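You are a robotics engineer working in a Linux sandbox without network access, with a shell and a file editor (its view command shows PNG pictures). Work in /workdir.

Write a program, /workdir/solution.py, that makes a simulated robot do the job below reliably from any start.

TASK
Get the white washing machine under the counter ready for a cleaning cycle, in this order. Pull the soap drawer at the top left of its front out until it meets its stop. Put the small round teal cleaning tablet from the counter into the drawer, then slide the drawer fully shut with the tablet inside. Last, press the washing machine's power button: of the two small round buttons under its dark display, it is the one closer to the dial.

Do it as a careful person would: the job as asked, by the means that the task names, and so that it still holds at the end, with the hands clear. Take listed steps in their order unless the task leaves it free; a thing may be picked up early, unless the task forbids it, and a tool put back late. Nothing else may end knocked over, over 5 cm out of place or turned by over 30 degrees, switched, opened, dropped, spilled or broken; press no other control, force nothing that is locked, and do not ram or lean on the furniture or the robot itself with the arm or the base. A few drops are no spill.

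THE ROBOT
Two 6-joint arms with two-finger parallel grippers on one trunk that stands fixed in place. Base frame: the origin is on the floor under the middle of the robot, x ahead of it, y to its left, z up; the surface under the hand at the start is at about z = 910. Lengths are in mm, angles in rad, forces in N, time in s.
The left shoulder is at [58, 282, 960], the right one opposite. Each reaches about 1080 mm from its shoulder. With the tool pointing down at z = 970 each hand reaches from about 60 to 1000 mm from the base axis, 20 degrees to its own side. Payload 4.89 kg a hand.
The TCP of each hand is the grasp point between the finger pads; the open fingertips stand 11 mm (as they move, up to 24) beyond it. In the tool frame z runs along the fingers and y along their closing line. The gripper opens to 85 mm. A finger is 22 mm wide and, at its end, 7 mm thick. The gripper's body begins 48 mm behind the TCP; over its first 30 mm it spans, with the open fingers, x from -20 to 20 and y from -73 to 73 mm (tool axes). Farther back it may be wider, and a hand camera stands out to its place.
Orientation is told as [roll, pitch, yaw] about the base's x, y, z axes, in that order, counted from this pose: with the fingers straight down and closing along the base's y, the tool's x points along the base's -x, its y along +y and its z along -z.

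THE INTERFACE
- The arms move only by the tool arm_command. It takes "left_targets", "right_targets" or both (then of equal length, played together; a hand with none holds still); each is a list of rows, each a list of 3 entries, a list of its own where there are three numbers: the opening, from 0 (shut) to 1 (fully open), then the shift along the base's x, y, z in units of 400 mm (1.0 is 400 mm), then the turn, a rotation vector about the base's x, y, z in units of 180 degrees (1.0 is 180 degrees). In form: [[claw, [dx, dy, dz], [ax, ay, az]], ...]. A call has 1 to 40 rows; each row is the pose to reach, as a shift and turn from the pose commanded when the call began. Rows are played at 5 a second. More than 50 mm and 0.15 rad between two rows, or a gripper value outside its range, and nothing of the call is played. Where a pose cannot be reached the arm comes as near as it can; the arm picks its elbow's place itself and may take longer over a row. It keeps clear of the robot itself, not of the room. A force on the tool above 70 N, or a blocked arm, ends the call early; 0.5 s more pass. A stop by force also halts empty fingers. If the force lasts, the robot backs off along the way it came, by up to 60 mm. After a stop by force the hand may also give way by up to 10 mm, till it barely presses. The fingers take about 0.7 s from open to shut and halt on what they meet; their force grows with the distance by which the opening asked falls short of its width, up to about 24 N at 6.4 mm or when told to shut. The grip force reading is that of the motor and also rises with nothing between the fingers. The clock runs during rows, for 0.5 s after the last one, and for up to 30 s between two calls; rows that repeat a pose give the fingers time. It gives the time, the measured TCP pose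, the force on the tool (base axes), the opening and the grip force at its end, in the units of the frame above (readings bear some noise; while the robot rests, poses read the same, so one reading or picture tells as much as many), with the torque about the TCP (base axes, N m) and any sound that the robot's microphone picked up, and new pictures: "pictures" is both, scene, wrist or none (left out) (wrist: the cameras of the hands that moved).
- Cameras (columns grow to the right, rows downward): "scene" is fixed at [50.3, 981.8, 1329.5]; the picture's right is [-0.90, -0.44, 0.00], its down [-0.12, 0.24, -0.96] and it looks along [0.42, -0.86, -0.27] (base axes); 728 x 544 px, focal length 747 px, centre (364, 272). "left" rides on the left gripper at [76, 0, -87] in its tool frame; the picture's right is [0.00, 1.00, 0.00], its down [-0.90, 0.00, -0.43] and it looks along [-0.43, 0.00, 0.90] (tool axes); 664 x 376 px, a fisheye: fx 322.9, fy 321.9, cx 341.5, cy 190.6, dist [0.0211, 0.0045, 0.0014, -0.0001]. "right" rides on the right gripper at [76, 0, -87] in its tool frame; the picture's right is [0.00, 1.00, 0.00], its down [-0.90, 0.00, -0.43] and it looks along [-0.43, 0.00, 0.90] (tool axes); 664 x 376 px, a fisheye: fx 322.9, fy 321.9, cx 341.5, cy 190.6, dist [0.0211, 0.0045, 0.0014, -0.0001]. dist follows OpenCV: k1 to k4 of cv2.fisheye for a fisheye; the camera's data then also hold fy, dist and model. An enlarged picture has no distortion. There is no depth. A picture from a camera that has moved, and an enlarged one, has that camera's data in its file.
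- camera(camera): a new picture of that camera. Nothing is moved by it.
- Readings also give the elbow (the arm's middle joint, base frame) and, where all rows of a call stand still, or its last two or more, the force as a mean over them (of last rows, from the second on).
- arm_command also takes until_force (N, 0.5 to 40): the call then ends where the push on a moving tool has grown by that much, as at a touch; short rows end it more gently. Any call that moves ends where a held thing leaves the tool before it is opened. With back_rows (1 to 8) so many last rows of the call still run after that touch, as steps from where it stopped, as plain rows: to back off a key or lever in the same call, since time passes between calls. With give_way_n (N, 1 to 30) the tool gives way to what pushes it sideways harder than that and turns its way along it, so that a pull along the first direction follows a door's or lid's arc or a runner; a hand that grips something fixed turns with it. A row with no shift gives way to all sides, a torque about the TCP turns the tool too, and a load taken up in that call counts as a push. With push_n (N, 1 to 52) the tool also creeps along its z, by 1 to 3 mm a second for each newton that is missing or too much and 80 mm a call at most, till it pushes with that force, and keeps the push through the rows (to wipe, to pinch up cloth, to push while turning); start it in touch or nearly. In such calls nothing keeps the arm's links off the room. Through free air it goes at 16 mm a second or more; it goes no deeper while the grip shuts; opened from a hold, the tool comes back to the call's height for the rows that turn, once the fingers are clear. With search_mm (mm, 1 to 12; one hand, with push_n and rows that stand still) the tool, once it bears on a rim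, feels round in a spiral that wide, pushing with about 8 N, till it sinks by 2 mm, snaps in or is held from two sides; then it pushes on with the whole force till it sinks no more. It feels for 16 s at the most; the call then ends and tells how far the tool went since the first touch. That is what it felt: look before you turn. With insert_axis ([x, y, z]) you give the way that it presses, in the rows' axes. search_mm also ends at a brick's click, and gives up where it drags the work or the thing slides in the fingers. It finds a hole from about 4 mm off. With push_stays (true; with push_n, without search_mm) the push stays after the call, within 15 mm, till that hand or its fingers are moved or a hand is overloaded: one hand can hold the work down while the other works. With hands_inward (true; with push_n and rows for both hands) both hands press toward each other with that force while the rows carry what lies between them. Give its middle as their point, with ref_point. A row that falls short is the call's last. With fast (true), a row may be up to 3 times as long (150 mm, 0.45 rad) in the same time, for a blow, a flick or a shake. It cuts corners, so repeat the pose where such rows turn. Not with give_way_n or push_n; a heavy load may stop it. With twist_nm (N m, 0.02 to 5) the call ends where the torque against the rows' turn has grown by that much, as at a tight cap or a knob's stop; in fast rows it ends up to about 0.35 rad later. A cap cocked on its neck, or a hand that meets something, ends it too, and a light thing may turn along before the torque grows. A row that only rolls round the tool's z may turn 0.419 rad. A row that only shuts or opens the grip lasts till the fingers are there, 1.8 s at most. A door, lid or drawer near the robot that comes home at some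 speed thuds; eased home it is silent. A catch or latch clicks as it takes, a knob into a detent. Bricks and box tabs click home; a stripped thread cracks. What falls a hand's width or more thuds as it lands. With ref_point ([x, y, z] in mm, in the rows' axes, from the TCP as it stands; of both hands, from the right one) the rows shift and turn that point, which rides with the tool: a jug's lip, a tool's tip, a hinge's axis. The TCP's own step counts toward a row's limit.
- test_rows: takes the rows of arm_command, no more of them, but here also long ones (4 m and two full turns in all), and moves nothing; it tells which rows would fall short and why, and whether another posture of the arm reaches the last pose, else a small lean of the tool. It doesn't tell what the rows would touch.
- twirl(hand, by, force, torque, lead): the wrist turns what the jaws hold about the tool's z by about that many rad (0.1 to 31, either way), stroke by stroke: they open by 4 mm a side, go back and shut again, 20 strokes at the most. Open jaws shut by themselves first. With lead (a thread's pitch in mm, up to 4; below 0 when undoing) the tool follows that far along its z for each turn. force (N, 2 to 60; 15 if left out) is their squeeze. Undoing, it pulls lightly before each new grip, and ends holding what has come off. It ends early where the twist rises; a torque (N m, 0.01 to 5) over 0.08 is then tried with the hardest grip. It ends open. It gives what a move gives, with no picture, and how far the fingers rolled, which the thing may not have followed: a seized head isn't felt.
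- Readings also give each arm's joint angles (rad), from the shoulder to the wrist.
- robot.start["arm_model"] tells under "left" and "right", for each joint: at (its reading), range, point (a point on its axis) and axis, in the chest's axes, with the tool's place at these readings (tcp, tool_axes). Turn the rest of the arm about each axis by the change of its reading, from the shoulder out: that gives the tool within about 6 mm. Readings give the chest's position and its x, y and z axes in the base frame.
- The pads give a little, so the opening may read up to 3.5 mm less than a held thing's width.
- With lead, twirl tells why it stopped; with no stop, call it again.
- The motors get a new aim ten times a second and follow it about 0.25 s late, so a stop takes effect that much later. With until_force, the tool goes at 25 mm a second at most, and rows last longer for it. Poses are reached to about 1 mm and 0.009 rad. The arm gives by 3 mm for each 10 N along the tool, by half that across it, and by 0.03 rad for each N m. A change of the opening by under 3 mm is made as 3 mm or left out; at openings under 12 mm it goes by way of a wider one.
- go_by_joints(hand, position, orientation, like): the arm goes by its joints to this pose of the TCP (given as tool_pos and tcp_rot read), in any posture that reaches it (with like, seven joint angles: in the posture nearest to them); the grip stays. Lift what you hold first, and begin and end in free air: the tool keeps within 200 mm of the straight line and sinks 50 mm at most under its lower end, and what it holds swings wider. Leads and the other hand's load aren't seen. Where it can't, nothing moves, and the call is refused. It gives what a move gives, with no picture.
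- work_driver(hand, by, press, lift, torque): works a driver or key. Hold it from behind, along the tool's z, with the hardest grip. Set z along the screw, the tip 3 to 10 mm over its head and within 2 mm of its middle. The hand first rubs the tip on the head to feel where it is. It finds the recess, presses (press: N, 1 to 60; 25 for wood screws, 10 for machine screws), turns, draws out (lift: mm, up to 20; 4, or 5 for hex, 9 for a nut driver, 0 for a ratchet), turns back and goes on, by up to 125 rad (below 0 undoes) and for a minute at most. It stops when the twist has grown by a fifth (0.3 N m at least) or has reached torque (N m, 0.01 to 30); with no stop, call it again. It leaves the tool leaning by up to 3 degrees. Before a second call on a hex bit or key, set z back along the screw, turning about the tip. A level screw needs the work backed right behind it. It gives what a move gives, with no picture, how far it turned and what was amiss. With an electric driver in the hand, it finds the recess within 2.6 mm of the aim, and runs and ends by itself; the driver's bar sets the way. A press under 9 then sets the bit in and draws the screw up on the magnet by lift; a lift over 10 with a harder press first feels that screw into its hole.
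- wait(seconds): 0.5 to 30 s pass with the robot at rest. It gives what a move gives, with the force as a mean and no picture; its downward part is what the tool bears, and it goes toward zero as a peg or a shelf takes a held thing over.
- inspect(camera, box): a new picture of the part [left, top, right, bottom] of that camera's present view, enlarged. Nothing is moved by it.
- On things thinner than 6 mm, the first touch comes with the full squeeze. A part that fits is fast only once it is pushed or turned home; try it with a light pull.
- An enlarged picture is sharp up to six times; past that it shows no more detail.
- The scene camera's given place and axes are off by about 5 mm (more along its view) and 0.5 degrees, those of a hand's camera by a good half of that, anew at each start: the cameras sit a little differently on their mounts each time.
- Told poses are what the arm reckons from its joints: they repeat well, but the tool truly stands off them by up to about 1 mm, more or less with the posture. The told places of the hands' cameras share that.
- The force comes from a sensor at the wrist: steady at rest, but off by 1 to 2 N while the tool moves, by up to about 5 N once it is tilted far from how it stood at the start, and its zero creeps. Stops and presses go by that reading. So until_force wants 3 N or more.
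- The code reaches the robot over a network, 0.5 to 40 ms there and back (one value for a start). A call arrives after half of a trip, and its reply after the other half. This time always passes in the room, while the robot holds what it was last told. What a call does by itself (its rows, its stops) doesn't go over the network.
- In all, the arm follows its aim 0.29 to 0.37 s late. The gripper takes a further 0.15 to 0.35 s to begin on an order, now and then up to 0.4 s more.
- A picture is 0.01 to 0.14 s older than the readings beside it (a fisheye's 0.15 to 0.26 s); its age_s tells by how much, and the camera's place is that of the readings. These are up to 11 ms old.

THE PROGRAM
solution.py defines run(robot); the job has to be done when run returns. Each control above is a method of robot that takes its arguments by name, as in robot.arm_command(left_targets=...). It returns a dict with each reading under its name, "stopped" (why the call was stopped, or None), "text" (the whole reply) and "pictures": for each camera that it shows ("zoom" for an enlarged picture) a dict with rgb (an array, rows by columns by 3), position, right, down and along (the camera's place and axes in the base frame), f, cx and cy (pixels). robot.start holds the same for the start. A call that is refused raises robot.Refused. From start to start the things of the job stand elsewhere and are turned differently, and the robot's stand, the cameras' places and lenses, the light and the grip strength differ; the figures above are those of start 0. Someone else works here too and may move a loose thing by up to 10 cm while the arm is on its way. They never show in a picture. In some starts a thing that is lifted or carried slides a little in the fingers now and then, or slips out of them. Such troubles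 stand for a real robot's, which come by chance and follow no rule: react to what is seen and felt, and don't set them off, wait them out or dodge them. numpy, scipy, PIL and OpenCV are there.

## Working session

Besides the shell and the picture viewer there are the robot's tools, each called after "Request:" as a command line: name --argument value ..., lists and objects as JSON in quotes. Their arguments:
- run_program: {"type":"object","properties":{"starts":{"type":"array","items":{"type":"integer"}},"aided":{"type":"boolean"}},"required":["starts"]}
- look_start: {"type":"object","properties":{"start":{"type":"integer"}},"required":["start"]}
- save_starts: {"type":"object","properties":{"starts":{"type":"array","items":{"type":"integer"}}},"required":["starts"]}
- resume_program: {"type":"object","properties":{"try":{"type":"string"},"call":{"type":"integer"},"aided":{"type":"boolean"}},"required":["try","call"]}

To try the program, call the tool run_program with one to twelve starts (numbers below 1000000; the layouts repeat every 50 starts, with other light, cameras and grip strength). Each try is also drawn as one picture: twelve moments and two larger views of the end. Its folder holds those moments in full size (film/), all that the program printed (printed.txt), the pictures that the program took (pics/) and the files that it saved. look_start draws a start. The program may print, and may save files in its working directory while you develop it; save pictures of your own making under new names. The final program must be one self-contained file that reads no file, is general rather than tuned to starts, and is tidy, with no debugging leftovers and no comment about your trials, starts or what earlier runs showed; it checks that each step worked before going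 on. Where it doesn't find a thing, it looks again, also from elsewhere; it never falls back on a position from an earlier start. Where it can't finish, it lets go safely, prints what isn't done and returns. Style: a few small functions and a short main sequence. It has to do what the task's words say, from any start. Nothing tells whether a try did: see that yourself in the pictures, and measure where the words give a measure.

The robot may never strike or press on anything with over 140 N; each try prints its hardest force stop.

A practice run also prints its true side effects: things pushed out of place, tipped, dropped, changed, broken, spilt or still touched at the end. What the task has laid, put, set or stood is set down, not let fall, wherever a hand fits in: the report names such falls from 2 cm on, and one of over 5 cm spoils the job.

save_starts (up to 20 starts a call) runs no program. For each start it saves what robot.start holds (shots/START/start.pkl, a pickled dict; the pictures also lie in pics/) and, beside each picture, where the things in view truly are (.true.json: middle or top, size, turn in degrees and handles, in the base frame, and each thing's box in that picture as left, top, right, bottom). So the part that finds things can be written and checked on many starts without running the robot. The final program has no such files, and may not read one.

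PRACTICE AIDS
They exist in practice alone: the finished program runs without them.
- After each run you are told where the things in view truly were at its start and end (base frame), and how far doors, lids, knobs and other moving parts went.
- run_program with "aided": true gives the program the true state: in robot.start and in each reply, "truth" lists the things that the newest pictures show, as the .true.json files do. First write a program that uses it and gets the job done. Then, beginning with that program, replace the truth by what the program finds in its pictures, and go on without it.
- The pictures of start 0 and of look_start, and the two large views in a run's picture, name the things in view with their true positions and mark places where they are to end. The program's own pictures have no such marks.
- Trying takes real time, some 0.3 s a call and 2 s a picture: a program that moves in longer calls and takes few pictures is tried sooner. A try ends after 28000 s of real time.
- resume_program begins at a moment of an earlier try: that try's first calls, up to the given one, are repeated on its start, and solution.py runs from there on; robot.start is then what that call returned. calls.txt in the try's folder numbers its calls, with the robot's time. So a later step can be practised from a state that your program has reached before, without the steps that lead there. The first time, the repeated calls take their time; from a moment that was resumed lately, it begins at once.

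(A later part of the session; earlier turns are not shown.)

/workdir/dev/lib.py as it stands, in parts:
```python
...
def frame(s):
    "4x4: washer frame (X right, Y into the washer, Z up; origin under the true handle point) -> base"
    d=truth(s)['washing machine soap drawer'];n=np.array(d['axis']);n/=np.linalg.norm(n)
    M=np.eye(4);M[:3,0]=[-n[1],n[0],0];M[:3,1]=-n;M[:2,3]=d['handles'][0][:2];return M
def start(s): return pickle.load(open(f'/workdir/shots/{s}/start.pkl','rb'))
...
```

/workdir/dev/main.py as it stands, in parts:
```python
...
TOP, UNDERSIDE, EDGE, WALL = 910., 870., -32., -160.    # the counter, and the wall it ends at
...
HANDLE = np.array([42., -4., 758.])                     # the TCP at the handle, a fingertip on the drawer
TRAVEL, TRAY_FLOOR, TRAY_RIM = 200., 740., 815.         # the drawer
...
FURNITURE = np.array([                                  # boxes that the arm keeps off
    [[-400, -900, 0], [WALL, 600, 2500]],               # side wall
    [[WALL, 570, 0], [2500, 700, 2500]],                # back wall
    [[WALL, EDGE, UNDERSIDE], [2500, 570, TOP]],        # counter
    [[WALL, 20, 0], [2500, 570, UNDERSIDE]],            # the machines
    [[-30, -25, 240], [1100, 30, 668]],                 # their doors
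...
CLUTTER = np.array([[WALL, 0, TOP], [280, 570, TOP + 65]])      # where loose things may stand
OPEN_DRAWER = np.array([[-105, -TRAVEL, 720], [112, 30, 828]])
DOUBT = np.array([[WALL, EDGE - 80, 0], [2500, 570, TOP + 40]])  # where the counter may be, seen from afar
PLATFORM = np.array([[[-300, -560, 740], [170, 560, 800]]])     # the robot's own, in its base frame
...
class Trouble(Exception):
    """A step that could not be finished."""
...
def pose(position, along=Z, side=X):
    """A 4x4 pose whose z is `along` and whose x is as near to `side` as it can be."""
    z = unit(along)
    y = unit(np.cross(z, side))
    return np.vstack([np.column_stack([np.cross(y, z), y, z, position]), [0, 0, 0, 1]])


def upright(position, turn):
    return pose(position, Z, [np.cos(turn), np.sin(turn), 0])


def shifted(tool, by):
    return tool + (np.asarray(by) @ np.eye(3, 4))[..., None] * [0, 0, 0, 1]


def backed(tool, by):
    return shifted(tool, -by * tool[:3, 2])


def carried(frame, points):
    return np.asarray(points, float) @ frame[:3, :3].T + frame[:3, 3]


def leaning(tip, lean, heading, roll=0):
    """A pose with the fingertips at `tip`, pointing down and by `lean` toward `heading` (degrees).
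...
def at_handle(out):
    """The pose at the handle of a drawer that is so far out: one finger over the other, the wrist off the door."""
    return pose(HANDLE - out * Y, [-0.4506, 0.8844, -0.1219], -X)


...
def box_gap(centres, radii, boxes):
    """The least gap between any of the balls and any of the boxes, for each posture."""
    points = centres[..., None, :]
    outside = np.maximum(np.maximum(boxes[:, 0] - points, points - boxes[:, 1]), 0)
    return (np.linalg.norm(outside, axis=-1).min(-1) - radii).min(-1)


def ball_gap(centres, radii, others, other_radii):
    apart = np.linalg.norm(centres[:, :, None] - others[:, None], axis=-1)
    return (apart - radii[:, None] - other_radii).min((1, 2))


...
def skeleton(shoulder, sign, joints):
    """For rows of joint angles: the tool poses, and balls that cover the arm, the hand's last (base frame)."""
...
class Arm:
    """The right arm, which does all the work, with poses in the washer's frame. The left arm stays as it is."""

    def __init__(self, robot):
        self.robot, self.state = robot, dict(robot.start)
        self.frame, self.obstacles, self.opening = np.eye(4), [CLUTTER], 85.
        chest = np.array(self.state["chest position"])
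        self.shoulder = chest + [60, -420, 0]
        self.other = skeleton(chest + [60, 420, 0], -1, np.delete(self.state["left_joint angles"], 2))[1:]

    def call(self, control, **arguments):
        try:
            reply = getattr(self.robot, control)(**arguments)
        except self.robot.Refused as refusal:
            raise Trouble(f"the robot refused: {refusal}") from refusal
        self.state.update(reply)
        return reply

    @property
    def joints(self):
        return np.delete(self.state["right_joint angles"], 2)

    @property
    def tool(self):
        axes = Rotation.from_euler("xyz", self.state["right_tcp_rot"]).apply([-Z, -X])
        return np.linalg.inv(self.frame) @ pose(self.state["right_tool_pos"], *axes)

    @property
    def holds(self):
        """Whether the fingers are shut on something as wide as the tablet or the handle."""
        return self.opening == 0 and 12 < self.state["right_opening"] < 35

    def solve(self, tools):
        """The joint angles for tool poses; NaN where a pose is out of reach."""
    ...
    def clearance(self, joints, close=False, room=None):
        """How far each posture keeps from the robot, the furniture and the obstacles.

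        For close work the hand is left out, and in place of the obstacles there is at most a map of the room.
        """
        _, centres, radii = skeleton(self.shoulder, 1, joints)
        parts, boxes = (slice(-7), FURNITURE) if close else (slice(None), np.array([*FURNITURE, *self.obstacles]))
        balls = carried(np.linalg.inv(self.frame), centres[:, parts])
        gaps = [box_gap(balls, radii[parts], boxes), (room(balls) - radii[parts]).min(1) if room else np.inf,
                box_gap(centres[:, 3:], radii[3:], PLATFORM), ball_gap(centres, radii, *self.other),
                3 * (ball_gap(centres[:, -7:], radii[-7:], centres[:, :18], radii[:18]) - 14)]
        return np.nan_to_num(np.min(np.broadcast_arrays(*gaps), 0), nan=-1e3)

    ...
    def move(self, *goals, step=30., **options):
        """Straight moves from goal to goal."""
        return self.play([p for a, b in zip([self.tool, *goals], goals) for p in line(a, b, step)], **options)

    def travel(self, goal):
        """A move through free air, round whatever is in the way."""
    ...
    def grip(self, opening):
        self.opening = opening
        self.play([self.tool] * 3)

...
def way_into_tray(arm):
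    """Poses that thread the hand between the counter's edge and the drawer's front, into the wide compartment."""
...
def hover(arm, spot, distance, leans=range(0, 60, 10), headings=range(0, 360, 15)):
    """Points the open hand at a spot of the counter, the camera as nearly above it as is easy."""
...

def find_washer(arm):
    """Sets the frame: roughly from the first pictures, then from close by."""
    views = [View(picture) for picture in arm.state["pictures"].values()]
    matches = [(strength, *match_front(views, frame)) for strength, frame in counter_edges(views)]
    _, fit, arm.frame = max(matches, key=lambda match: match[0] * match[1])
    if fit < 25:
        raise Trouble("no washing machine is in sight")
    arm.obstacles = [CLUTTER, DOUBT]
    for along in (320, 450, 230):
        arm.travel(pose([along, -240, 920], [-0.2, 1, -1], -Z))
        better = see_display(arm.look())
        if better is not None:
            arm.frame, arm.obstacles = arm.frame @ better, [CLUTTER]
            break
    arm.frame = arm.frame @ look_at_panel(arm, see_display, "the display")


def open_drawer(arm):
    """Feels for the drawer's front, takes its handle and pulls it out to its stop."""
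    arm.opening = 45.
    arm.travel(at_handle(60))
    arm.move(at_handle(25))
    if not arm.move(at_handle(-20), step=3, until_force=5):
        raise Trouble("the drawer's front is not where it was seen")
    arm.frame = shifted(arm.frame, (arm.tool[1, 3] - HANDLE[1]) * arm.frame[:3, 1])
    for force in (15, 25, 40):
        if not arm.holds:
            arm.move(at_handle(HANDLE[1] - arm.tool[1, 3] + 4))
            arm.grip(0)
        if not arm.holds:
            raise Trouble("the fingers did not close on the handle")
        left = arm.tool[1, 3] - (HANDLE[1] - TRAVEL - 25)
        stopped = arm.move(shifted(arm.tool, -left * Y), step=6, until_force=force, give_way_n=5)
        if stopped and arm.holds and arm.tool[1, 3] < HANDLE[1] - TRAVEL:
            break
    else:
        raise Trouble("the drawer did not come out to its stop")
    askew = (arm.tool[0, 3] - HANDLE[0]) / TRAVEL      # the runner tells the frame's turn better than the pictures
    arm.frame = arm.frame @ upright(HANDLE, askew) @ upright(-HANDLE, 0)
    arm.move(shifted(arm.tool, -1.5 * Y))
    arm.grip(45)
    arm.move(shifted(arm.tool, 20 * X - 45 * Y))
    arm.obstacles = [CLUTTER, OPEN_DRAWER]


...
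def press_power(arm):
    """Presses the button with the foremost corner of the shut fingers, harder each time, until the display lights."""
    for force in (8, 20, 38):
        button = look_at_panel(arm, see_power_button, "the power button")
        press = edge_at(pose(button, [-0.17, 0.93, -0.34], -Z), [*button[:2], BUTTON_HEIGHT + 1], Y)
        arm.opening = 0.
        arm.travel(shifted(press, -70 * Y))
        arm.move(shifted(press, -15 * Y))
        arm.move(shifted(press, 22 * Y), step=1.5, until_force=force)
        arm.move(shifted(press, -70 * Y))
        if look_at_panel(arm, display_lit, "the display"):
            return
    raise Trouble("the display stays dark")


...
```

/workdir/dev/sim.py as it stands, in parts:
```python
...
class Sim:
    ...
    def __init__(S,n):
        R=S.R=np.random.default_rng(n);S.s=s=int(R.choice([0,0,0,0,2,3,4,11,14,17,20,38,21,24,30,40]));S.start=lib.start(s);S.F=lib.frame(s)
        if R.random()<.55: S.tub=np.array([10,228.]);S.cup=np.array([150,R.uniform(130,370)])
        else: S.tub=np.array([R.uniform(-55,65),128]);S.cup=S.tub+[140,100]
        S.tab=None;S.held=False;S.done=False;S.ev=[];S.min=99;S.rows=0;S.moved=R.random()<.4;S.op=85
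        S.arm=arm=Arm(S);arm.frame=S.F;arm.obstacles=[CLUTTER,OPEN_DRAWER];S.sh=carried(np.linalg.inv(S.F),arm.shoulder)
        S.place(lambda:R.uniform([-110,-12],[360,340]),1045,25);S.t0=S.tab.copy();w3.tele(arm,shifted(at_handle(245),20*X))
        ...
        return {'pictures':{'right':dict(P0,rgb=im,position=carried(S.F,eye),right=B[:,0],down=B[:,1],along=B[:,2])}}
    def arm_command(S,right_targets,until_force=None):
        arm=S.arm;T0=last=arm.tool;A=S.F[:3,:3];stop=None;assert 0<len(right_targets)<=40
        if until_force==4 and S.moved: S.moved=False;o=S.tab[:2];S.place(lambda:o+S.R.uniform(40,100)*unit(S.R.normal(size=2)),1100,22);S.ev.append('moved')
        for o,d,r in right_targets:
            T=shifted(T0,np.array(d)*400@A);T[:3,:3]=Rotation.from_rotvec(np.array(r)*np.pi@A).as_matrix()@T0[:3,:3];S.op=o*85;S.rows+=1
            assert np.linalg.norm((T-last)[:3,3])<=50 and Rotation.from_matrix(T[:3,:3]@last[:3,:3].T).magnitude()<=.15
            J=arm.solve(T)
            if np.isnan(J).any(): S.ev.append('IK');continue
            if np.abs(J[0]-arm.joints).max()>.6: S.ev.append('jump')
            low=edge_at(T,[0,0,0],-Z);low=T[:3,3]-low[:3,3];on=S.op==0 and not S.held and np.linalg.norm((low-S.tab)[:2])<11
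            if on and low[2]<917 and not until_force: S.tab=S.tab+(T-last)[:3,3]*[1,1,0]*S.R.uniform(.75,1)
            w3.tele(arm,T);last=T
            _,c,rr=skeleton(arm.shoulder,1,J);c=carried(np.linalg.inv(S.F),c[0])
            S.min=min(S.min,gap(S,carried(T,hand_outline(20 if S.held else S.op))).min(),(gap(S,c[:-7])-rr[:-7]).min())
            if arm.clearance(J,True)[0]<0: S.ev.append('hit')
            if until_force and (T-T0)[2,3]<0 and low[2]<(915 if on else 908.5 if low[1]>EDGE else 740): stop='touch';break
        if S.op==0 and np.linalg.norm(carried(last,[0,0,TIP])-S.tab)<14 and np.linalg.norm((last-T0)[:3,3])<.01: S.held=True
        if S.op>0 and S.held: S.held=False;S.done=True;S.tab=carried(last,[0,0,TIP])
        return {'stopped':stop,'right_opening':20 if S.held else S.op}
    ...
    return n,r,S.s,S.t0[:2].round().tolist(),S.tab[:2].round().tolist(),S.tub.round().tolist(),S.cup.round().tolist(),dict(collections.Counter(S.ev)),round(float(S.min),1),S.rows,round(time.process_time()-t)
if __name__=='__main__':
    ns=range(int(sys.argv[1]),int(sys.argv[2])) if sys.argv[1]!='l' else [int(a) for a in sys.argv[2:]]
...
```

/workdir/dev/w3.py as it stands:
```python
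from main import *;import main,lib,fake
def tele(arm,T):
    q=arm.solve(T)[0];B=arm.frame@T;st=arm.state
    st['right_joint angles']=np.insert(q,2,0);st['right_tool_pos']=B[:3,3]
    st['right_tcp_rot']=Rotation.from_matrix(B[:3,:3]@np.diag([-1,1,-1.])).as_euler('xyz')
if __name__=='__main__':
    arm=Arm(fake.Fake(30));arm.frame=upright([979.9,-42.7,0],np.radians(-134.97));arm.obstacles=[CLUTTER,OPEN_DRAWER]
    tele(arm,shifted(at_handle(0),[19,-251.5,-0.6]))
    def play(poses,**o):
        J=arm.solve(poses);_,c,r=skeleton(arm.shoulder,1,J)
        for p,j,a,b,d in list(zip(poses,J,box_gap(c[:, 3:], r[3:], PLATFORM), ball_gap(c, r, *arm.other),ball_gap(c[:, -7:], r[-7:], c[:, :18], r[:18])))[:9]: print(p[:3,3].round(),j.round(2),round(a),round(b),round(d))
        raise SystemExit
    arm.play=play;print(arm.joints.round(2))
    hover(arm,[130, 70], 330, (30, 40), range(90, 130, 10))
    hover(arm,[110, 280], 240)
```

```bash
cd /workdir/dev && cp main.py main_v2.py && python3 - <<'E'
s=open('main.py').read()
def rep(a,b):
    global s
    assert s.count(a)==1,(a,s.count(a));s=s.replace(a,b)
rep('''    """The right arm, which does all the work, with poses in the washer's frame. The left arm stays as it is."""
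''','''    """The right arm, which does all the work, with poses in the washer's frame."""
''')
rep('''        chest = np.array(self.state["chest position"])
        self.shoulder = chest + [60, -420, 0]
        self.other = skeleton(chest + [60, 420, 0], -1, np.delete(self.state["left_joint angles"], 2))[1:]
''','''        self.shoulder = np.add(self.state["chest position"], [60, -420, 0])
''')
rep('''    @property
    def holds(self):''','''    @property
    def other(self):
        """The balls that cover the left arm."""
        return skeleton(self.shoulder + 840 * Y, -1, np.delete(self.state["left_joint angles"], 2))[1:]

    @property
    def holds(self):''')
rep("ball_gap(centres, radii, *self.other),","ball_gap(centres, radii, *self.other) - 80,")
rep('''def find_washer(arm):
''','''def make_room(arm):
    """Draws the left hand back and up if it hangs over the place where the right arm works."""
    if arm.state["left_tool_pos"][1] < 220:
        rows = [[1, [-0.4 * part, 0.2 * part, 0.2 * part], [0, 0, 0]] for part in np.linspace(0.1, 1, 10).tolist()]
        if arm.call("arm_command", left_targets=rows)["stopped"]:
            raise Trouble("the left hand met something")


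def find_washer(arm):
''')
rep('''    arm.obstacles = [CLUTTER, DOUBT]
''','''    make_room(arm)
    arm.obstacles = [CLUTTER, DOUBT]
''')
a=s.index('def open_drawer(arm):');b=s.index('    askew = ')
s=s[:a]+'''def take_handle(arm):
    """Feels for the drawer's front with a fingertip and takes the handle; returns the TCP's y at the touch."""
    if not arm.move(at_handle(-20), step=3, until_force=5):
        raise Trouble("the drawer's front is not where it was seen")
    touch = arm.tool[1, 3]
    arm.move(at_handle(HANDLE[1] - touch + 4))
    arm.grip(0)
    if not arm.holds:
        raise Trouble("the fingers did not close on the handle")
    return touch


def open_drawer(arm):
    """Pulls the drawer off its catch, then gently on to its stop."""
    arm.opening = 45.
    arm.travel(at_handle(60))
    arm.move(at_handle(25))
    arm.frame = shifted(arm.frame, (take_handle(arm) - HANDLE[1]) * arm.frame[:3, 1])
    for out, force in ((35, 40), (TRAVEL + 28, 12), (TRAVEL + 28, 20), (TRAVEL + 28, 40)):
        if not arm.holds:
            arm.grip(45)
            take_handle(arm)
        arm.move(shifted(arm.tool, (HANDLE[1] - out - arm.tool[1, 3]) * Y), step=5, until_force=force, give_way_n=5)
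        if arm.tool[1, 3] < HANDLE[1] - TRAVEL:
            break
    else:
        raise Trouble("the drawer did not come out to its stop")
'''+s[b:]
rep("[-0.17, 0.93, -0.34]","[-0.19, 0.89, -0.43]")
rep("arm.travel(shifted(press, -70 * Y))","arm.travel(shifted(press, -50 * Y))")
rep("arm.move(shifted(press, -70 * Y))","arm.move(shifted(press, -50 * Y))")
open('main.py','w').write(s)
E
grep -n "def open_drawer" -A28 main.py
```

```text
647:def open_drawer(arm):
648-    """Pulls the drawer off its catch, then gently on to its stop."""
649-    arm.opening = 45.
650-    arm.travel(at_handle(60))
651-    arm.move(at_handle(25))
652-    arm.frame = shifted(arm.frame, (take_handle(arm) - HANDLE[1]) * arm.frame[:3, 1])
653-    for out, force in ((35, 40), (TRAVEL + 28, 12), (TRAVEL + 28, 20), (TRAVEL + 28, 40)):
654-        if not arm.holds:
655-            arm.grip(45)
656-            take_handle(arm)
657-        arm.move(shifted(arm.tool, (HANDLE[1] - out - arm.tool[1, 3]) * Y), step=5, until_force=force, give_way_n=5)
658-        if arm.tool[1, 3] < HANDLE[1] - TRAVEL:
659-            break
660-    else:
661-        raise Trouble("the drawer did not come out to its stop")
662-    askew = (arm.tool[0, 3] - HANDLE[0]) / TRAVEL      # the runner tells the frame's turn better than the pictures
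663-    arm.frame = arm.frame @ upright(HANDLE, askew) @ upright(-HANDLE, 0)
664-    arm.move(shifted(arm.tool, -1.5 * Y))
665-    arm.grip(45)
666-    arm.move(shifted(arm.tool, 20 * X - 45 * Y))
667-    arm.obstacles = [CLUTTER, OPEN_DRAWER]
668-
669-
670-def find_tablet(arm):
671-    """Looks over the counter, from one place after another; returns the tablet's place and the views of it."""
672-    stations = [([130, 70], 330, (30, 40), range(90, 130, 10)), ([110, 280], 240), ([-30, 90], 240),
673-                ([400, 200], 240), ([170, 80], 240), ([-30, 280], 200), ([260, 340], 200)]
674-    for station in stations:
675-        if hover(arm, *station):
```

```bash
cd /workdir/dev && python3 - <<'E'
s=open('main.py').read()
s=s.replace("        if arm.tool[1, 3] < HANDLE[1] - TRAVEL:\n","        if arm.holds and arm.tool[1, 3] < HANDLE[1] - TRAVEL:\n")
open('main.py','w').write(s)
s=open('sim.py').read()
s=s.replace("arm.frame=S.F;arm.obstacles=[CLUTTER,OPEN_DRAWER];","arm.frame=S.F;make_room(arm);arm.obstacles=[CLUTTER,OPEN_DRAWER];")
s=s.replace("    def arm_command(S,right_targets,until_force=None):\n","    def arm_command(S,right_targets=None,until_force=None,left_targets=None):\n        if left_targets: return w3.park(S.arm,left_targets)\n")
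s=s.replace("R.choice([0,0,0,0,2,3,4,11,14,17,20,38,21,24,30,40])","R.choice([0,0,0,8,2,42,4,11,14,17,20,38,21,24,30,40,39])")
s=s.replace("S.ev.append('hit')","S.ev.append('hit%s'%T[:3,3].round())")
open('sim.py','w').write(s)
s=open('w3.py').read()
s=s[:s.index("if __name__")]+'''def park(arm,rows):
    q=np.delete(arm.state['left_joint angles'],2);sh=arm.shoulder+840*Y;T=shifted(skeleton(sh,-1,q)[0][0],np.array(rows[-1][1])*400)
    q=least_squares(lambda x:((skeleton(sh,-1,x)[0][0]-T)*[300,300,300,1]).ravel(),q).x
    return {'stopped':None,'left_joint angles':np.insert(q,2,0),'left_tool_pos':T[:3,3]}
'''
open('w3.py','w').write(s)
E
cat > sim2.py <<'E'
"kinematic run-through of everything but the tablet, with frame errors; reports the least gaps"
import sys,traceback,multiprocessing as mp
from main import *;import main,lib,w3
class Sim:
    class Refused(Exception): pass
    def __init__(S,n):
        S.R=np.random.default_rng(n);S.s=n%50;S.start=lib.start(S.s);S.F=lib.frame(S.s);S.arm=Arm(S);S.g={};S.step='';S.out=0;S.ev=[];S.op=85
    def err(S,x,y,t): return S.F@upright([350,0,0],np.radians(S.R.uniform(-t,t)))@upright([S.R.uniform(-x,x)-350,S.R.uniform(-y,y),0],0)
    def camera(S,camera): return {'pictures':{'right':S.start['pictures']['right']}}
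    def inspect(S,camera,box): return {'pictures':{'zoom':S.start['pictures']['right']}}
    def arm_command(S,right_targets=None,until_force=None,left_targets=None,give_way_n=None):
        arm=S.arm
        if left_targets: return w3.park(arm,left_targets)
        T0=last=arm.tool;A=arm.frame[:3,:3];stop=None;assert 0<len(right_targets)<=40;W=np.linalg.inv(S.F)
        for o,d,r in right_targets:
            T=shifted(T0,np.array(d)*400@A);T[:3,:3]=Rotation.from_rotvec(np.array(r)*np.pi@A).as_matrix()@T0[:3,:3];S.op=o*85
            assert np.linalg.norm((T-last)[:3,3])<=50 and Rotation.from_matrix(T[:3,:3]@last[:3,:3].T).magnitude()<=.15
            J=arm.solve(T)
            if np.isnan(J).any(): S.ev.append('IK'+S.step);continue
            if np.abs(J[0]-arm.joints).max()>.6: S.ev.append('jump'+S.step)
            w3.tele(arm,T);last=T;y=(W@arm.frame@T)[1,3]
            _,c,r=skeleton(arm.shoulder,1,J);b=carried(W,c)
            g=[box_gap(b[:,:-7],r[:-7],FURNITURE),box_gap(c[:,3:],r[3:],PLATFORM),ball_gap(c,r,*arm.other),ball_gap(c[:,-7:],r[-7:],c[:,:18],r[:18])]
            S.g[S.step]=np.minimum(S.g.get(S.step,999),np.ravel(g))
            if until_force and ((T-T0)[1,3]>0 and y>-4 or give_way_n and y<-208): stop='touch';break
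        return {'stopped':stop,'right_opening':26 if S.op==0 and S.step=='open' else S.op}
def one(n):
    S=Sim(n);arm=S.arm
    main.counter_edges=lambda v:[(1,0)];main.match_front=lambda v,f:(99,S.err(25,25,2.5))
    main.see_display=lambda v:np.linalg.inv(arm.frame)@S.err(4,4,.8)
    main.see_power_button=lambda v:np.array([342+S.R.uniform(-5,5),20,760]);main.display_lit=lambda v:True
    def tray(arm):
        way=way_into_tray(arm);hover(arm,[130, 70], 330, (30, 40), range(90, 130, 10));arm.travel(way[0]);arm.move(*way[1:]);arm.move(*way[:1:-1])
        for aside in (0,60,110): arm.move(shifted(way[2],aside*X))
    r='ok'
    try:
        for S.step,f in (('find',find_washer),('open',open_drawer),('tray',tray),('shut',shut_drawer),('press',press_power)): f(arm)
        S.step='looks'
        for place in ([380, -200, 915], [250, -230, 885]): arm.travel(pose(place, [-0.2, 1, -1], -Z))
    except Trouble as e: r=S.step+' '+str(e)
    except Exception: r=traceback.format_exc()[-500:]
    return n,r,S.ev,S.g
if __name__=='__main__':
    with mp.Pool() as p: out=p.map(one,range(int(sys.argv[1]),int(sys.argv[2])),1)
    for n,r,ev,g in out:
        if r!='ok' or ev: print(n,r,ev[:3])
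    for k in out[0][3]:
        G=np.array([o[3].get(k,[999]*4) for o in out]);print(k,G.min(0).round(),[out[i][0]%50 for i in G.argmin(0)])
E
export OMP_NUM_THREADS=1 OPENBLAS_NUM_THREADS=1; time python3 sim2.py 0 200
```

```text
Still running in the background as job /tmp/bash_jobs.1000/5c129a78701b (pid 6100).
```

```bash
ps aux --sort=-%cpu | head -5; cat /tmp/bash_jobs.1000/5c129a78701b/stdout /tmp/bash_jobs.1000/5c129a78701b/stderr
```

```text
USER       PID %CPU %MEM    VSZ   RSS TTY      STAT START   TIME COMMAND
root      4249  0.2  0.0      0     0 ?        I    12:57   0:21 [kdamond.0]
root         1  0.1  0.3  65556 13348 ?        S<Ll 09:20   0:43 /process_api --firecracker-init --addr 0.0.0.0:2024 --max-ws-buffer-size 32768 --block-local-connections --log-vsock-port 5002 --control-vsock-port 5001 --listen-vsock-port 2024 --tcp-readiness-only --auth-required
0 tray the arm finds no clear way []
1 tray the arm finds no clear way []
2 tray the arm finds no clear way []
3 tray the arm finds no clear way []
4 tray the arm finds no clear way []
5 tray the arm finds no clear way []
6 tray the arm finds no clear way []
7 tray the arm finds no clear way []
8 tray the arm finds no clear way []
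9 tray the arm finds no clear way []
10 tray the arm finds no clear way []
11 tray the arm finds no clear way []
12 tray the arm finds no clear way []
13 tray the arm finds no clear way []
14 tray the arm finds no clear way []
15 tray the arm finds no clear way []
16 tray the arm finds no clear way []
17 tray the arm finds no clear way []
18 tray the arm finds no clear way []
19 tray the arm finds no clear way []
20 tray the arm finds no clear way []
21 tray the arm finds no clear way []
22 tray the arm finds no clear way []
23 tray the arm finds no clear way []
24 tray the arm finds no clear way []
25 tray the arm finds no clear way []
26 tray the arm finds no clear way []
27 tray the arm finds no clear way []
28 tray the arm finds no clear way []
29 tray the arm finds no clear way []
30 tray the arm finds no clear way []
31 tray the arm finds no clear way []
32 tray the arm finds no clear way []
33 tray the arm finds no clear way []
34 tray the arm finds no clear way []
35 tray the arm finds no clear way []
36 tray the arm finds no clear way []
37 tray the arm finds no clear way []
38 tray the arm finds no clear way []
39 tray the arm finds no clear way []
41 tray the arm finds no clear way []
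42 tray the arm finds no clear way []
43 tray the arm finds no clear way []
44 tray the arm finds no clear way []
45 tray the arm finds no clear way []
46 tray the arm finds no clear way []
47 tray the arm finds no clear way []
48 tray the arm finds no clear way []
49 tray the arm finds no clear way []
50 tray the arm finds no clear way []
51 tray the arm finds no clear way []
52 tray the arm finds no clear way []
53 tray the arm finds no clear way []
54 tray the arm finds no clear way []
55 tray the arm finds no clear way []
56 tray the arm finds no clear way []
57 tray the arm finds no clear way []
58 tray the arm finds no clear way []
59 tray the arm finds no clear way []
60 tray the arm finds no clear way []
61 tray the arm finds no clear way []
62 tray the arm finds no clear way []
63 tray the arm finds no clear way []
64 tray the arm finds no clear way []
65 tray the arm finds no clear way []
66 tray the arm finds no clear way []
67 tray the arm finds no clear way []
68 tray the arm finds no clear way []
69 tray the arm finds no clear way []
70 tray the arm finds no clear way []
71 tray the arm finds no clear way []
72 tray the arm finds no clear way []
73 tray the arm finds no clear way []
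74 tray the arm finds no clear way []
75 tray the arm finds no clear way []
76 tray the arm finds no clear way []
77 tray the arm finds no clear way []
78 tray the arm finds no clear way []
79 tray the arm finds no clear way []
80 tray the arm finds no clear way []
81 tray the arm finds no clear way []
82 tray the arm finds no clear way []
83 tray the arm finds no clear way []
84 tray the arm finds no clear way []
85 tray the arm finds no clear way []
86 tray the arm finds no clear way []
87 tray the arm finds no clear way []
88 tray the arm finds no clear way []
89 tray the arm finds no clear way []
90 looks the arm has no room to get there []
91 tray the arm finds no clear way []
92 tray the arm finds no clear way []
93 tray the arm finds no clear way []
94 tray the arm finds no clear way []
95 tray the arm finds no clear way []
96 tray the arm finds no clear way []
97 tray the arm finds no clear way []
98 tray the arm finds no clear way []
99 tray the arm finds no clear way []
100 tray the arm finds no clear way []
101 tray the arm finds no clear way []
102 tray the arm finds no clear way []
103 tray the arm finds no clear way []
104 tray the arm finds no clear way []
105 tray the arm finds no clear way []
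106 tray the arm finds no clear way []
107 tray the arm finds no clear way []
108 tray the arm finds no clear way []
109 tray the arm finds no clear way []
110 tray the arm finds no clear way []
111 tray the arm finds no clear way []
112 tray the arm finds no clear way []
113 tray the arm finds no clear way []
114 tray the arm finds no clear way []
115 tray the arm finds no clear way []
116 tray the arm finds no clear way []
117 tray the arm finds no clear way []
118 tray the arm finds no clear way []
119 tray the arm finds no clear way []
120 tray the arm finds no clear way []
121 tray the arm finds no clear way []
122 tray the arm finds no clear way []
123 tray the arm finds no clear way []
124 tray the arm finds no clear way []
125 tray the arm finds no clear way []
126 tray the arm finds no clear way []
127 tray the arm finds no clear way []
128 tray the arm finds no clear way []
129 tray the arm finds no clear way []
130 tray the arm finds no clear way []
131 tray the arm finds no clear way []
132 tray the arm finds no clear way []
133 tray the arm finds no clear way []
134 tray the arm finds no clear way []
135 tray the arm finds no clear way []
136 tray the arm finds no clear way []
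137 tray the arm finds no clear way []
138 tray the arm finds no clear way []
139 tray the arm finds no clear way []
141 tray the arm finds no clear way []
142 tray the arm finds no clear way []
143 tray the arm finds no clear way []
144 tray the arm finds no clear way []
145 tray the arm finds no clear way []
146 tray the arm finds no clear way []
147 tray the arm finds no clear way []
148 tray the arm finds no clear way []
149 tray the arm finds no clear way []
150 tray the arm finds no clear way []
151 tray the arm finds no clear way []
152 tray the arm finds no clear way []
153 tray the arm finds no clear way []
154 tray the arm finds no clear way []
155 tray the arm finds no clear way []
156 tray the arm finds no clear way []
157 tray the arm finds no clear way []
158 tray the arm finds no clear way []
159 tray the arm finds no clear way []
160 tray the arm finds no clear way []
161 tray the arm finds no clear way []
162 tray the arm finds no clear way []
163 tray the arm finds no clear way []
164 tray the arm finds no clear way []
165 tray the arm finds no clear way []
166 tray the arm finds no clear way []
167 tray the arm finds no clear way []
168 tray the arm finds no clear way []
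169 tray the arm finds no clear way []
170 tray the arm finds no clear way []
171 tray the arm finds no clear way []
172 tray the arm finds no clear way []
173 tray the arm finds no clear way []
174 tray the arm finds no clear way []
175 tray the arm finds no clear way []
176 tray the arm finds no clear way []
177 tray the arm finds no clear way []
178 tray the arm finds no clear way []
179 tray the arm finds no clear way []
180 tray the arm finds no clear way []
181 tray the arm finds no clear way []
182 tray the arm finds no clear way []
183 tray the arm finds no clear way []
184 tray the arm finds no clear way []
185 tray the arm finds no clear way []
186 tray the arm finds no clear way []
187 tray the arm finds no clear way []
188 tray the arm finds no clear way []
189 tray the arm finds no clear way []
191 tray the arm finds no clear way []
192 tray the arm finds no clear way []
193 tray the arm finds no clear way []
194 tray the arm finds no clear way []
195 tray the arm finds no clear way []
196 tray the arm finds no clear way []
197 tray the arm finds no clear way []
198 tray the arm finds no clear way []
199 tray the arm finds no clear way []
find [ 32. 151. 153.  44.] [40, 41, 6, 4]
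open [  9.  69. 117.  17.] [24, 39, 46, 9]

real	12m32.415s
user	24m29.572s
sys	0m1.159s
```

```bash
cd /workdir/dev && export OMP_NUM_THREADS=1 OPENBLAS_NUM_THREADS=1; cat > q5.py <<'E'
from sim2 import *
np.set_printoptions(suppress=True,linewidth=200)
_r=Arm.route
def r(self,goal,margin=30.):
    import time;t=time.time()
    ends=np.array([self.joints,self.solve(goal)[0]]);print(margin,self.tool[:3,3].round(),goal[:3,3].round(),ends.round(2).tolist(),self.clearance(ends).round(),flush=True)
    return _r(self,goal,margin)
Arm.route=r
print(one(int(sys.argv[1]))[:3])
E
python3 q5.py 0
```

```text
30.0 [ 435.  140. 1142.] [ 320. -240.  920.] [[-0.25, 0.12, 1.44, 1.57, 1.57, -0.25], [0.82, 0.28, 2.15, 2.61, 2.35, 1.32]] [99. 91.]
30.0 [ 313. -267.  920.] [ 300. -215.  900.] [[0.82, 0.28, 2.15, 2.61, 2.35, 1.32], [0.71, 0.35, 2.16, 2.76, 2.33, 1.21]] [91. 90.]
30.0 [ 297. -211.  900.] [ 42. -64. 758.] [[0.71, 0.35, 2.16, 2.76, 2.33, 1.21], [0.57, 1.43, 1.16, 3.96, 2.45, 1.78]] [90. 64.]
30.0 [  62. -259.  758.] [  76.   10. 1016.] [[0.87, 1.41, 1.18, 3.86, 2.73, 1.92], [0.19, 0.62, 1.15, 1.97, 1.43, 2.56]] [15. 21.]
15.0 [  62. -259.  758.] [  76.   10. 1016.] [[0.87, 1.41, 1.18, 3.86, 2.73, 1.92], [0.19, 0.62, 1.15, 1.97, 1.43, 2.56]] [15. 21.]
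(0, 'tray the arm finds no clear way', [])
```

```bash
cd /workdir/dev && export OMP_NUM_THREADS=1 OPENBLAS_NUM_THREADS=1; cat > q6.py <<'E'
from sim2 import *
np.set_printoptions(suppress=True,linewidth=200)
for s in (0,4,21,30,40):
    S=Sim(s);arm=S.arm;arm.frame=S.F;make_room(arm);arm.obstacles=[CLUTTER,OPEN_DRAWER]
    A=list(itertools.product((30,40),range(90,130,10),(0,180)))
    P=np.array([backed(leaning(np.array([130,70,TOP]),*a),330) for a in A]);J=arm.solve(P);_,c,r=skeleton(arm.shoulder,1,J);b=carried(np.linalg.inv(S.F),c)
    G=np.array([box_gap(b,r,FURNITURE),box_gap(c[:,3:],r[3:],PLATFORM),ball_gap(c,r,*arm.other),ball_gap(c[:,-7:],r[-7:],c[:,:18],r[:18])]).T
    print(s)
    for a,g,j in zip(A,G,J):
        if np.isfinite(j[0]) and (s==0 or g[0]>10): print('  ',a,g.round(),j.round(2))
E
python3 q6.py; grep -h -m2 " hover " ../runs/016_start2{90,31,14}/log.txt ../runs/020*/log.txt | cut -c1-70
```

```text
0
   (30, 90, 0) [-42. 332. 294.  64.] [ 0.51  0.46  0.93  1.55  2.07 -1.89]
   (30, 90, 180) [-42. 332. 258.  77.] [0.51 0.46 0.93 1.55 2.07 1.25]
   (30, 100, 0) [-40. 346. 310.  78.] [ 0.48  0.32  1.15  1.74  2.03 -2.11]
   (30, 100, 180) [-40. 346. 273.  78.] [0.48 0.32 1.15 1.74 2.03 1.03]
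   (30, 110, 0) [ -8. 354. 336.  83.] [ 0.43  0.2   1.33  1.89  1.96 -2.35]
   (30, 110, 180) [ -8. 354. 302.  83.] [0.43 0.2  1.33 1.89 1.96 0.8 ]
   (30, 120, 0) [  6. 358. 366.  95.] [ 0.36  0.11  1.46  2.01  1.87 -2.58]
   (30, 120, 180) [  6. 358. 342.  95.] [0.36 0.11 1.46 2.01 1.87 0.56]
   (40, 90, 0) [-42. 335. 199.  43.] [ 0.63  0.44  1.11  1.67  2.26 -1.77]
   (40, 90, 180) [-42. 335. 196.  57.] [0.63 0.44 1.11 1.67 2.26 1.37]
   (40, 100, 0) [-33. 349. 221.  56.] [ 0.61  0.28  1.37  1.93  2.22 -2.02]
   (40, 100, 180) [-33. 349. 218.  56.] [0.61 0.28 1.37 1.93 2.22 1.12]
   (40, 110, 0) [-23. 357. 262.  63.] [ 0.55  0.14  1.58  2.14  2.14 -2.28]
   (40, 110, 180) [-23. 357. 258.  63.] [0.55 0.14 1.58 2.14 2.14 0.86]
   (40, 120, 0) [ 23. 359. 316.  77.] [ 0.47  0.01  1.74  2.31  2.01 -2.54]
   (40, 120, 180) [ 23. 359. 311.  77.] [0.47 0.01 1.74 2.31 2.01 0.6 ]
4
   (40, 120, 0) [ 23. 356. 242.  81.] [ 0.41  0.15  1.6   2.33  1.98 -2.6 ]
   (40, 120, 180) [ 23. 356. 242.  81.] [0.41 0.15 1.6  2.33 1.98 0.55]
21
   (40, 120, 0) [ 23. 351. 257.  74.] [ 0.52  0.25  1.47  2.25  2.04 -2.49]
   (40, 120, 180) [ 23. 351. 257.  74.] [0.52 0.25 1.47 2.25 2.04 0.65]
30
   (40, 120, 0) [ 23. 349. 292.  85.] [ 0.36  0.28  1.43  2.32  1.96 -2.64]
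   (40, 120, 180) [ 23. 349. 292.  85.] [0.36 0.28 1.43 2.32 1.96 0.5 ]
40
   (40, 120, 0) [ 23. 354. 183. 106.] [-0.69 -0.2   1.95  2.42  1.8  -2.87]
   (40, 120, 180) [ 23. 354. 183.  97.] [-0.69 -0.2   1.95  2.42  1.8   0.28]
40 hover 28 [ 173.6  215.9 1159.2] F [-1.  0. -1.] o 84.8 
42 hover 8 [ 293.8  -21.  1100.5] F [-1. -0. -0.] o 84.8 
37 hover 27 [ 188.3  234.3 1158.1] F [-0. -1.  1.] o 84.8 
38 hover 3 [ 238.4  266.1 1092.2] F [ 0. -1.  1.] o 84.8 
36 hover 26 [ 188.2  234.6 1157.5] F [-1.  1. -0.] o 84.8 
38 hover 4 [  91.3  135.9 1092.1] F [-1.  1.  0.] o 84.8 
37 hover 29 [ 224.5  214.2 1138.4] F [ 2.  2. -0.] o 84.8 
39 hover 6 [ 186.6   33.  1101.3] F [ 1.  1. -0.] o 84.8 
37 hover 30 [ 188.3  234.1 1158. ] F [ 1. -1.  0.] o 85.1 
39 hover 5 [ 102.    89.8 1138.6] F [1. 0. 0.] o 85.1 
39 hover 32 [ 224.1  213.7 1138.2] F [0. 0. 0.] o 85.3 
41 hover 4 [ 136.   100.7 1093.1] F [-0.  0.  0.] o 85.3 
40 hover 31 [ 173.9  215.5 1159.3] F [-1.  0. -0.] o 85.0 
42 hover 8 [ 294.3  -21.3 1100.4] F [-0.  0.  0.] o 85.0 
```

```bash
cd /workdir/dev && export OMP_NUM_THREADS=1 OPENBLAS_NUM_THREADS=1; python3 - <<'E'
s=open('sim2.py').read()
s=s.replace("hover(arm,[130, 70], 330, (30, 40), range(90, 130, 10));","hover(arm,[110, 280], 240);")
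s=s.replace("for aside in (0,60,110): arm.move(shifted(way[2],aside*X))","for aside in (0,60,110)[:1+n//50%3]: arm.move(shifted(way[2],aside*X))")
s=s.replace("def one(n):\n    S=Sim(n);arm=S.arm\n",'''_route=Arm.route
def one(n):
    S=Sim(n);arm=S.arm;import time
    def route(self,goal,margin=30.):
        t=time.process_time();w=_route(self,goal,margin);t=time.process_time()-t
        if t>1 or len(w)>90: S.ev.append(f'{S.step} {goal[:3,3].round()} m{margin} {t:.1f}s len{len(w)}')
        return w
    Arm.route=route
''')
open('sim2.py','w').write(s)
E
time timeout 500 python3 sim2.py 0 100
```

```text
0 tray the arm finds no clear way []
1 tray the arm finds no clear way []
2 tray the arm finds no clear way []
3 tray the arm finds no clear way []
4 ok ['tray [ 188.  235. 1158.] m30.0 4.3s len67']
5 ok ['tray [ 188.  235. 1158.] m30.0 4.3s len67']
6 tray the arm finds no clear way []
7 tray the arm finds no clear way []
8 ok ['tray [ 188.  235. 1158.] m30.0 2.4s len129']
9 shut the arm finds no clear way ['tray [ 188.  235. 1158.] m15.0 2.1s len129', 'tray [ 188.  235. 1158.] m30.0 6.1s len129']
10 tray the arm finds no clear way []
11 ok ['tray [ 188.  235. 1158.] m30.0 4.5s len67']
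12 tray the arm finds no clear way []
13 ok ['tray [ 188.  235. 1158.] m30.0 2.1s len129']
14 ok ['tray [ 188.  235. 1158.] m30.0 4.4s len67']
15 tray the arm finds no clear way []
16 ok ['tray [ 188.  235. 1158.] m30.0 1.9s len129']
17 ok ['tray [ 224.  214. 1139.] m30.0 4.7s len65', 'shut [  42. -249.  758.] m30.0 1.2s len57']
18 tray the arm finds no clear way []
19 ok ['tray [ 188.  235. 1158.] m30.0 1.9s len129']
20 ok ['tray [ 224.  214. 1139.] m30.0 1.9s len130']
21 ok ['tray [ 188.  235. 1158.] m30.0 4.3s len67']
22 ok ['tray [ 188.  235. 1158.] m30.0 4.0s len67']
23 tray the arm finds no clear way []
24 ok ['tray [ 188.  235. 1158.] m30.0 1.8s len126']
25 ok ['tray [ 188.  235. 1158.] m30.0 2.2s len129', 'shut [  42. -249.  758.] m30.0 1.0s len54']
26 ok ['tray [ 188.  235. 1158.] m30.0 2.4s len129']
27 ok ['tray [ 188.  235. 1158.] m30.0 1.9s len123']
28 shut the arm finds no clear way ['tray [ 188.  235. 1158.] m15.0 2.4s len129', 'tray [ 188.  235. 1158.] m30.0 5.7s len129']
29 ok ['tray [ 188.  235. 1158.] m30.0 4.0s len67']
30 ok ['tray [ 224.  214. 1139.] m15.0 1.9s len127', 'tray [ 224.  214. 1139.] m30.0 5.2s len127']
31 ok ['tray [ 188.  235. 1158.] m30.0 2.2s len130']
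32 ok ['tray [ 188.  235. 1158.] m30.0 2.3s len129']
33 ok ['tray [ 188.  235. 1158.] m30.0 2.0s len129']
34 ok ['tray [ 188.  235. 1158.] m30.0 1.9s len126']
35 tray the arm finds no clear way []
36 tray the arm finds no clear way []
37 ok ['tray [ 188.  235. 1158.] m30.0 3.7s len67']
38 ok ['tray [ 224.  214. 1139.] m30.0 1.9s len130']
39 ok ['tray [ 188.  235. 1158.] m30.0 2.5s len124']
40 ok ['tray [ 174.  216. 1158.] m30.0 4.7s len73', 'shut [  42. -249.  758.] m30.0 1.4s len58']
41 ok ['tray [ 188.  235. 1158.] m30.0 2.4s len129']
42 ok ['tray [ 188.  235. 1158.] m30.0 2.0s len129']
43 tray the arm finds no clear way []
44 tray the arm finds no clear way []
45 tray the arm finds no clear way []
46 tray the arm finds no clear way []
47 tray the arm finds no clear way []
48 ok ['tray [ 188.  235. 1158.] m30.0 1.9s len123']
49 tray the arm finds no clear way []
50 tray the arm finds no clear way []
51 tray the arm finds no clear way []
52 tray the arm finds no clear way []
53 tray the arm finds no clear way []
54 ok ['tray [ 188.  235. 1158.] m30.0 4.1s len67', 'shut [  42. -249.  758.] m30.0 3.4s len51']
55 ok ['tray [ 188.  235. 1158.] m30.0 3.8s len67', 'shut [  42. -249.  758.] m30.0 3.8s len52']
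56 tray the arm finds no clear way []
57 tray the arm finds no clear way []
58 ok ['tray [ 188.  235. 1158.] m30.0 1.9s len129', 'shut [  42. -249.  758.] m30.0 3.2s len125']
59 tray the arm finds no clear way []
60 tray the arm finds no clear way []
61 ok ['tray [ 188.  235. 1158.] m30.0 4.0s len67', 'shut [  42. -249.  758.] m30.0 3.5s len52']
62 tray the arm finds no clear way []
63 ok ['tray [ 188.  235. 1158.] m30.0 2.0s len129', 'shut [  42. -249.  758.] m30.0 3.7s len54']
64 ok ['tray [ 188.  235. 1158.] m30.0 4.1s len67', 'shut [  42. -249.  758.] m30.0 3.6s len52']
65 tray the arm finds no clear way []
66 ok ['tray [ 188.  235. 1158.] m30.0 1.9s len130', 'shut [  42. -249.  758.] m30.0 3.8s len54']
67 ok ['tray [ 224.  214. 1139.] m30.0 4.4s len65', 'shut [  42. -249.  758.] m30.0 3.6s len51']
68 tray the arm finds no clear way []
69 ok ['tray [ 188.  235. 1158.] m30.0 2.2s len129', 'shut [  42. -249.  758.] m30.0 3.6s len54']
70 ok ['tray [ 224.  214. 1139.] m30.0 1.9s len130', 'shut [  42. -249.  758.] m30.0 1.4s len74']
71 ok ['tray [ 188.  235. 1158.] m30.0 4.4s len68', 'shut [  42. -249.  758.] m30.0 3.7s len55']
72 ok ['tray [ 188.  235. 1158.] m30.0 4.0s len67', 'shut [  42. -249.  758.] m30.0 3.6s len51']
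73 tray the arm finds no clear way []
74 ok ['tray [ 188.  235. 1158.] m30.0 2.0s len127', 'shut [  42. -249.  758.] m30.0 3.7s len54']
75 ok ['tray [ 188.  235. 1158.] m30.0 2.1s len129', 'shut [  42. -249.  758.] m30.0 3.9s len54']
76 ok ['tray [ 188.  235. 1158.] m30.0 2.3s len129', 'shut [  42. -249.  758.] m30.0 4.1s len54']
77 ok ['tray [ 188.  235. 1158.] m30.0 3.9s len67', 'shut [  42. -249.  758.] m30.0 3.8s len51']
78 tray the arm finds no clear way []
79 ok ['tray [ 188.  235. 1158.] m30.0 3.8s len67', 'shut [  42. -249.  758.] m30.0 3.7s len51']
80 ok ['tray [ 224.  214. 1139.] m15.0 1.6s len75', 'tray [ 224.  214. 1139.] m30.0 4.9s len75', 'shut [  42. -249.  758.] m30.0 1.5s len73']
81 ok ['tray [ 188.  235. 1158.] m30.0 2.0s len129', 'shut [  42. -249.  758.] m30.0 3.6s len54']
82 ok ['tray [ 188.  235. 1158.] m30.0 2.0s len130', 'shut [  42. -249.  758.] m30.0 3.6s len54']
83 ok ['tray [ 188.  235. 1158.] m30.0 2.0s len129', 'shut [  42. -249.  758.] m30.0 3.5s len54']
84 ok ['tray [ 188.  235. 1158.] m30.0 1.9s len126', 'shut [  42. -249.  758.] m30.0 3.5s len54']
85 tray the arm finds no clear way []
86 tray the arm finds no clear way []
87 ok ['tray [ 188.  235. 1158.] m30.0 3.8s len67', 'shut [  42. -249.  758.] m30.0 3.5s len51']
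88 ok ['tray [ 224.  214. 1139.] m30.0 2.0s len130', 'shut [  42. -249.  758.] m30.0 1.3s len74']
89 ok ['tray [ 188.  235. 1158.] m30.0 4.0s len68', 'shut [  42. -249.  758.] m30.0 3.8s len54']
90 looks the arm has no room to get there ['tray [ 174.  216. 1158.] m30.0 4.5s len73', 'shut [  42. -249.  758.] m30.0 3.7s len61']
91 ok ['tray [ 188.  235. 1158.] m30.0 2.1s len130', 'shut [  42. -249.  758.] m30.0 3.6s len54']
92 ok ['tray [ 188.  235. 1158.] m30.0 2.1s len130', 'shut [  42. -249.  758.] m30.0 3.1s len124']
93 tray the arm finds no clear way []
94 tray the arm finds no clear way []
95 tray the arm finds no clear way []
96 tray the arm finds no clear way []
97 tray the arm finds no clear way []
98 ok ['tray [ 188.  235. 1158.] m30.0 1.8s len124', 'shut [  42. -249.  758.] m30.0 3.7s len55']
99 tray the arm finds no clear way []
find [ 38. 156. 159.  44.] [40, 32, 10, 4]
open [ 10.  70. 118.  17.] [34, 39, 44, 9]
real	5m40.727s
user	11m0.964s
sys	0m0.900s
```

```bash
cd /workdir/dev && export OMP_NUM_THREADS=1 OPENBLAS_NUM_THREADS=1; cat > q7.py <<'E'
from sim2 import *
np.set_printoptions(suppress=True,linewidth=200)
A=list(itertools.product((100,160,220,280,340),(-280,-220,-160,-100),(860,920,980,1040),(20,35,50,65),(105,120,135,150),(0,90,180,270)))
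H=np.array([leaning(np.array(a[:3],float),*a[3:]) for a in A]);score=np.full(len(A),99.);alive=np.arange(len(A))
for s in (0,40,21,30,24,17,39,8):
    S=Sim(s);arm=S.arm;arm.frame=S.F;make_room(arm);arm.obstacles=[CLUTTER,OPEN_DRAWER];way=way_into_tray(arm)
    J=arm.solve(H[alive]);ok=arm.clearance(J)>35;alive=alive[ok];J=J[ok]
    ends=[arm.solve(p)[0] for p in (shifted(at_handle(251),20*X),at_handle(245),way[2],shifted(way[2],110*X))]
    keep=[]
    for i,j in zip(alive,J):
        P=np.array([backed(leaning(np.array([110,280,TOP]),*a),240) for a in itertools.product(range(0,60,10),range(0,360,15),(0,180))]) if not keep and i==alive[0] else P
        if i==alive[0]: PJ=arm.solve(P);aside=np.linalg.norm((P@[76,0,-87,1])[:,:2]-[110,280],axis=1);us=np.flatnonzero(arm.clearance(PJ)>25)
        cost=aside+25*np.abs(PJ-j).max(1)-100*np.minimum(PJ[:,2],.5);h=PJ[us[cost[us].argmin()]]
        for e in [*ends,h]:
            w=np.linspace(e,j,14);c=arm.clearance(w);want=np.minimum(c[0]-3+60*np.linalg.norm(w-e,axis=1),30)
            score[i]=min(score[i],(c-want)[1:].min())
            if score[i]<-12: break
        else: keep.append(i)
    alive=np.array(keep);print(s,len(alive),flush=True)
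    for i in alive[np.argsort(-score[alive])][:6]: print('   ',A[i],score[i].round(1),arm.solve(H[i]).round(2))
E
time python3 q7.py
```

```text
0 0Traceback (most recent call last):
  File "/workdir/dev/q7.py", line 20, in <module>
    for i in alive[np.argsort(-score[alive])][:6]: print('   ',A[i],score[i].round(1),arm.solve(H[i]).round(2))
                               ~~~~~^^^^^^^
IndexError: arrays used as indices must be of integer (or boolean) type

real	0m6.775s
user	0m6.328s
sys	0m0.419s
```

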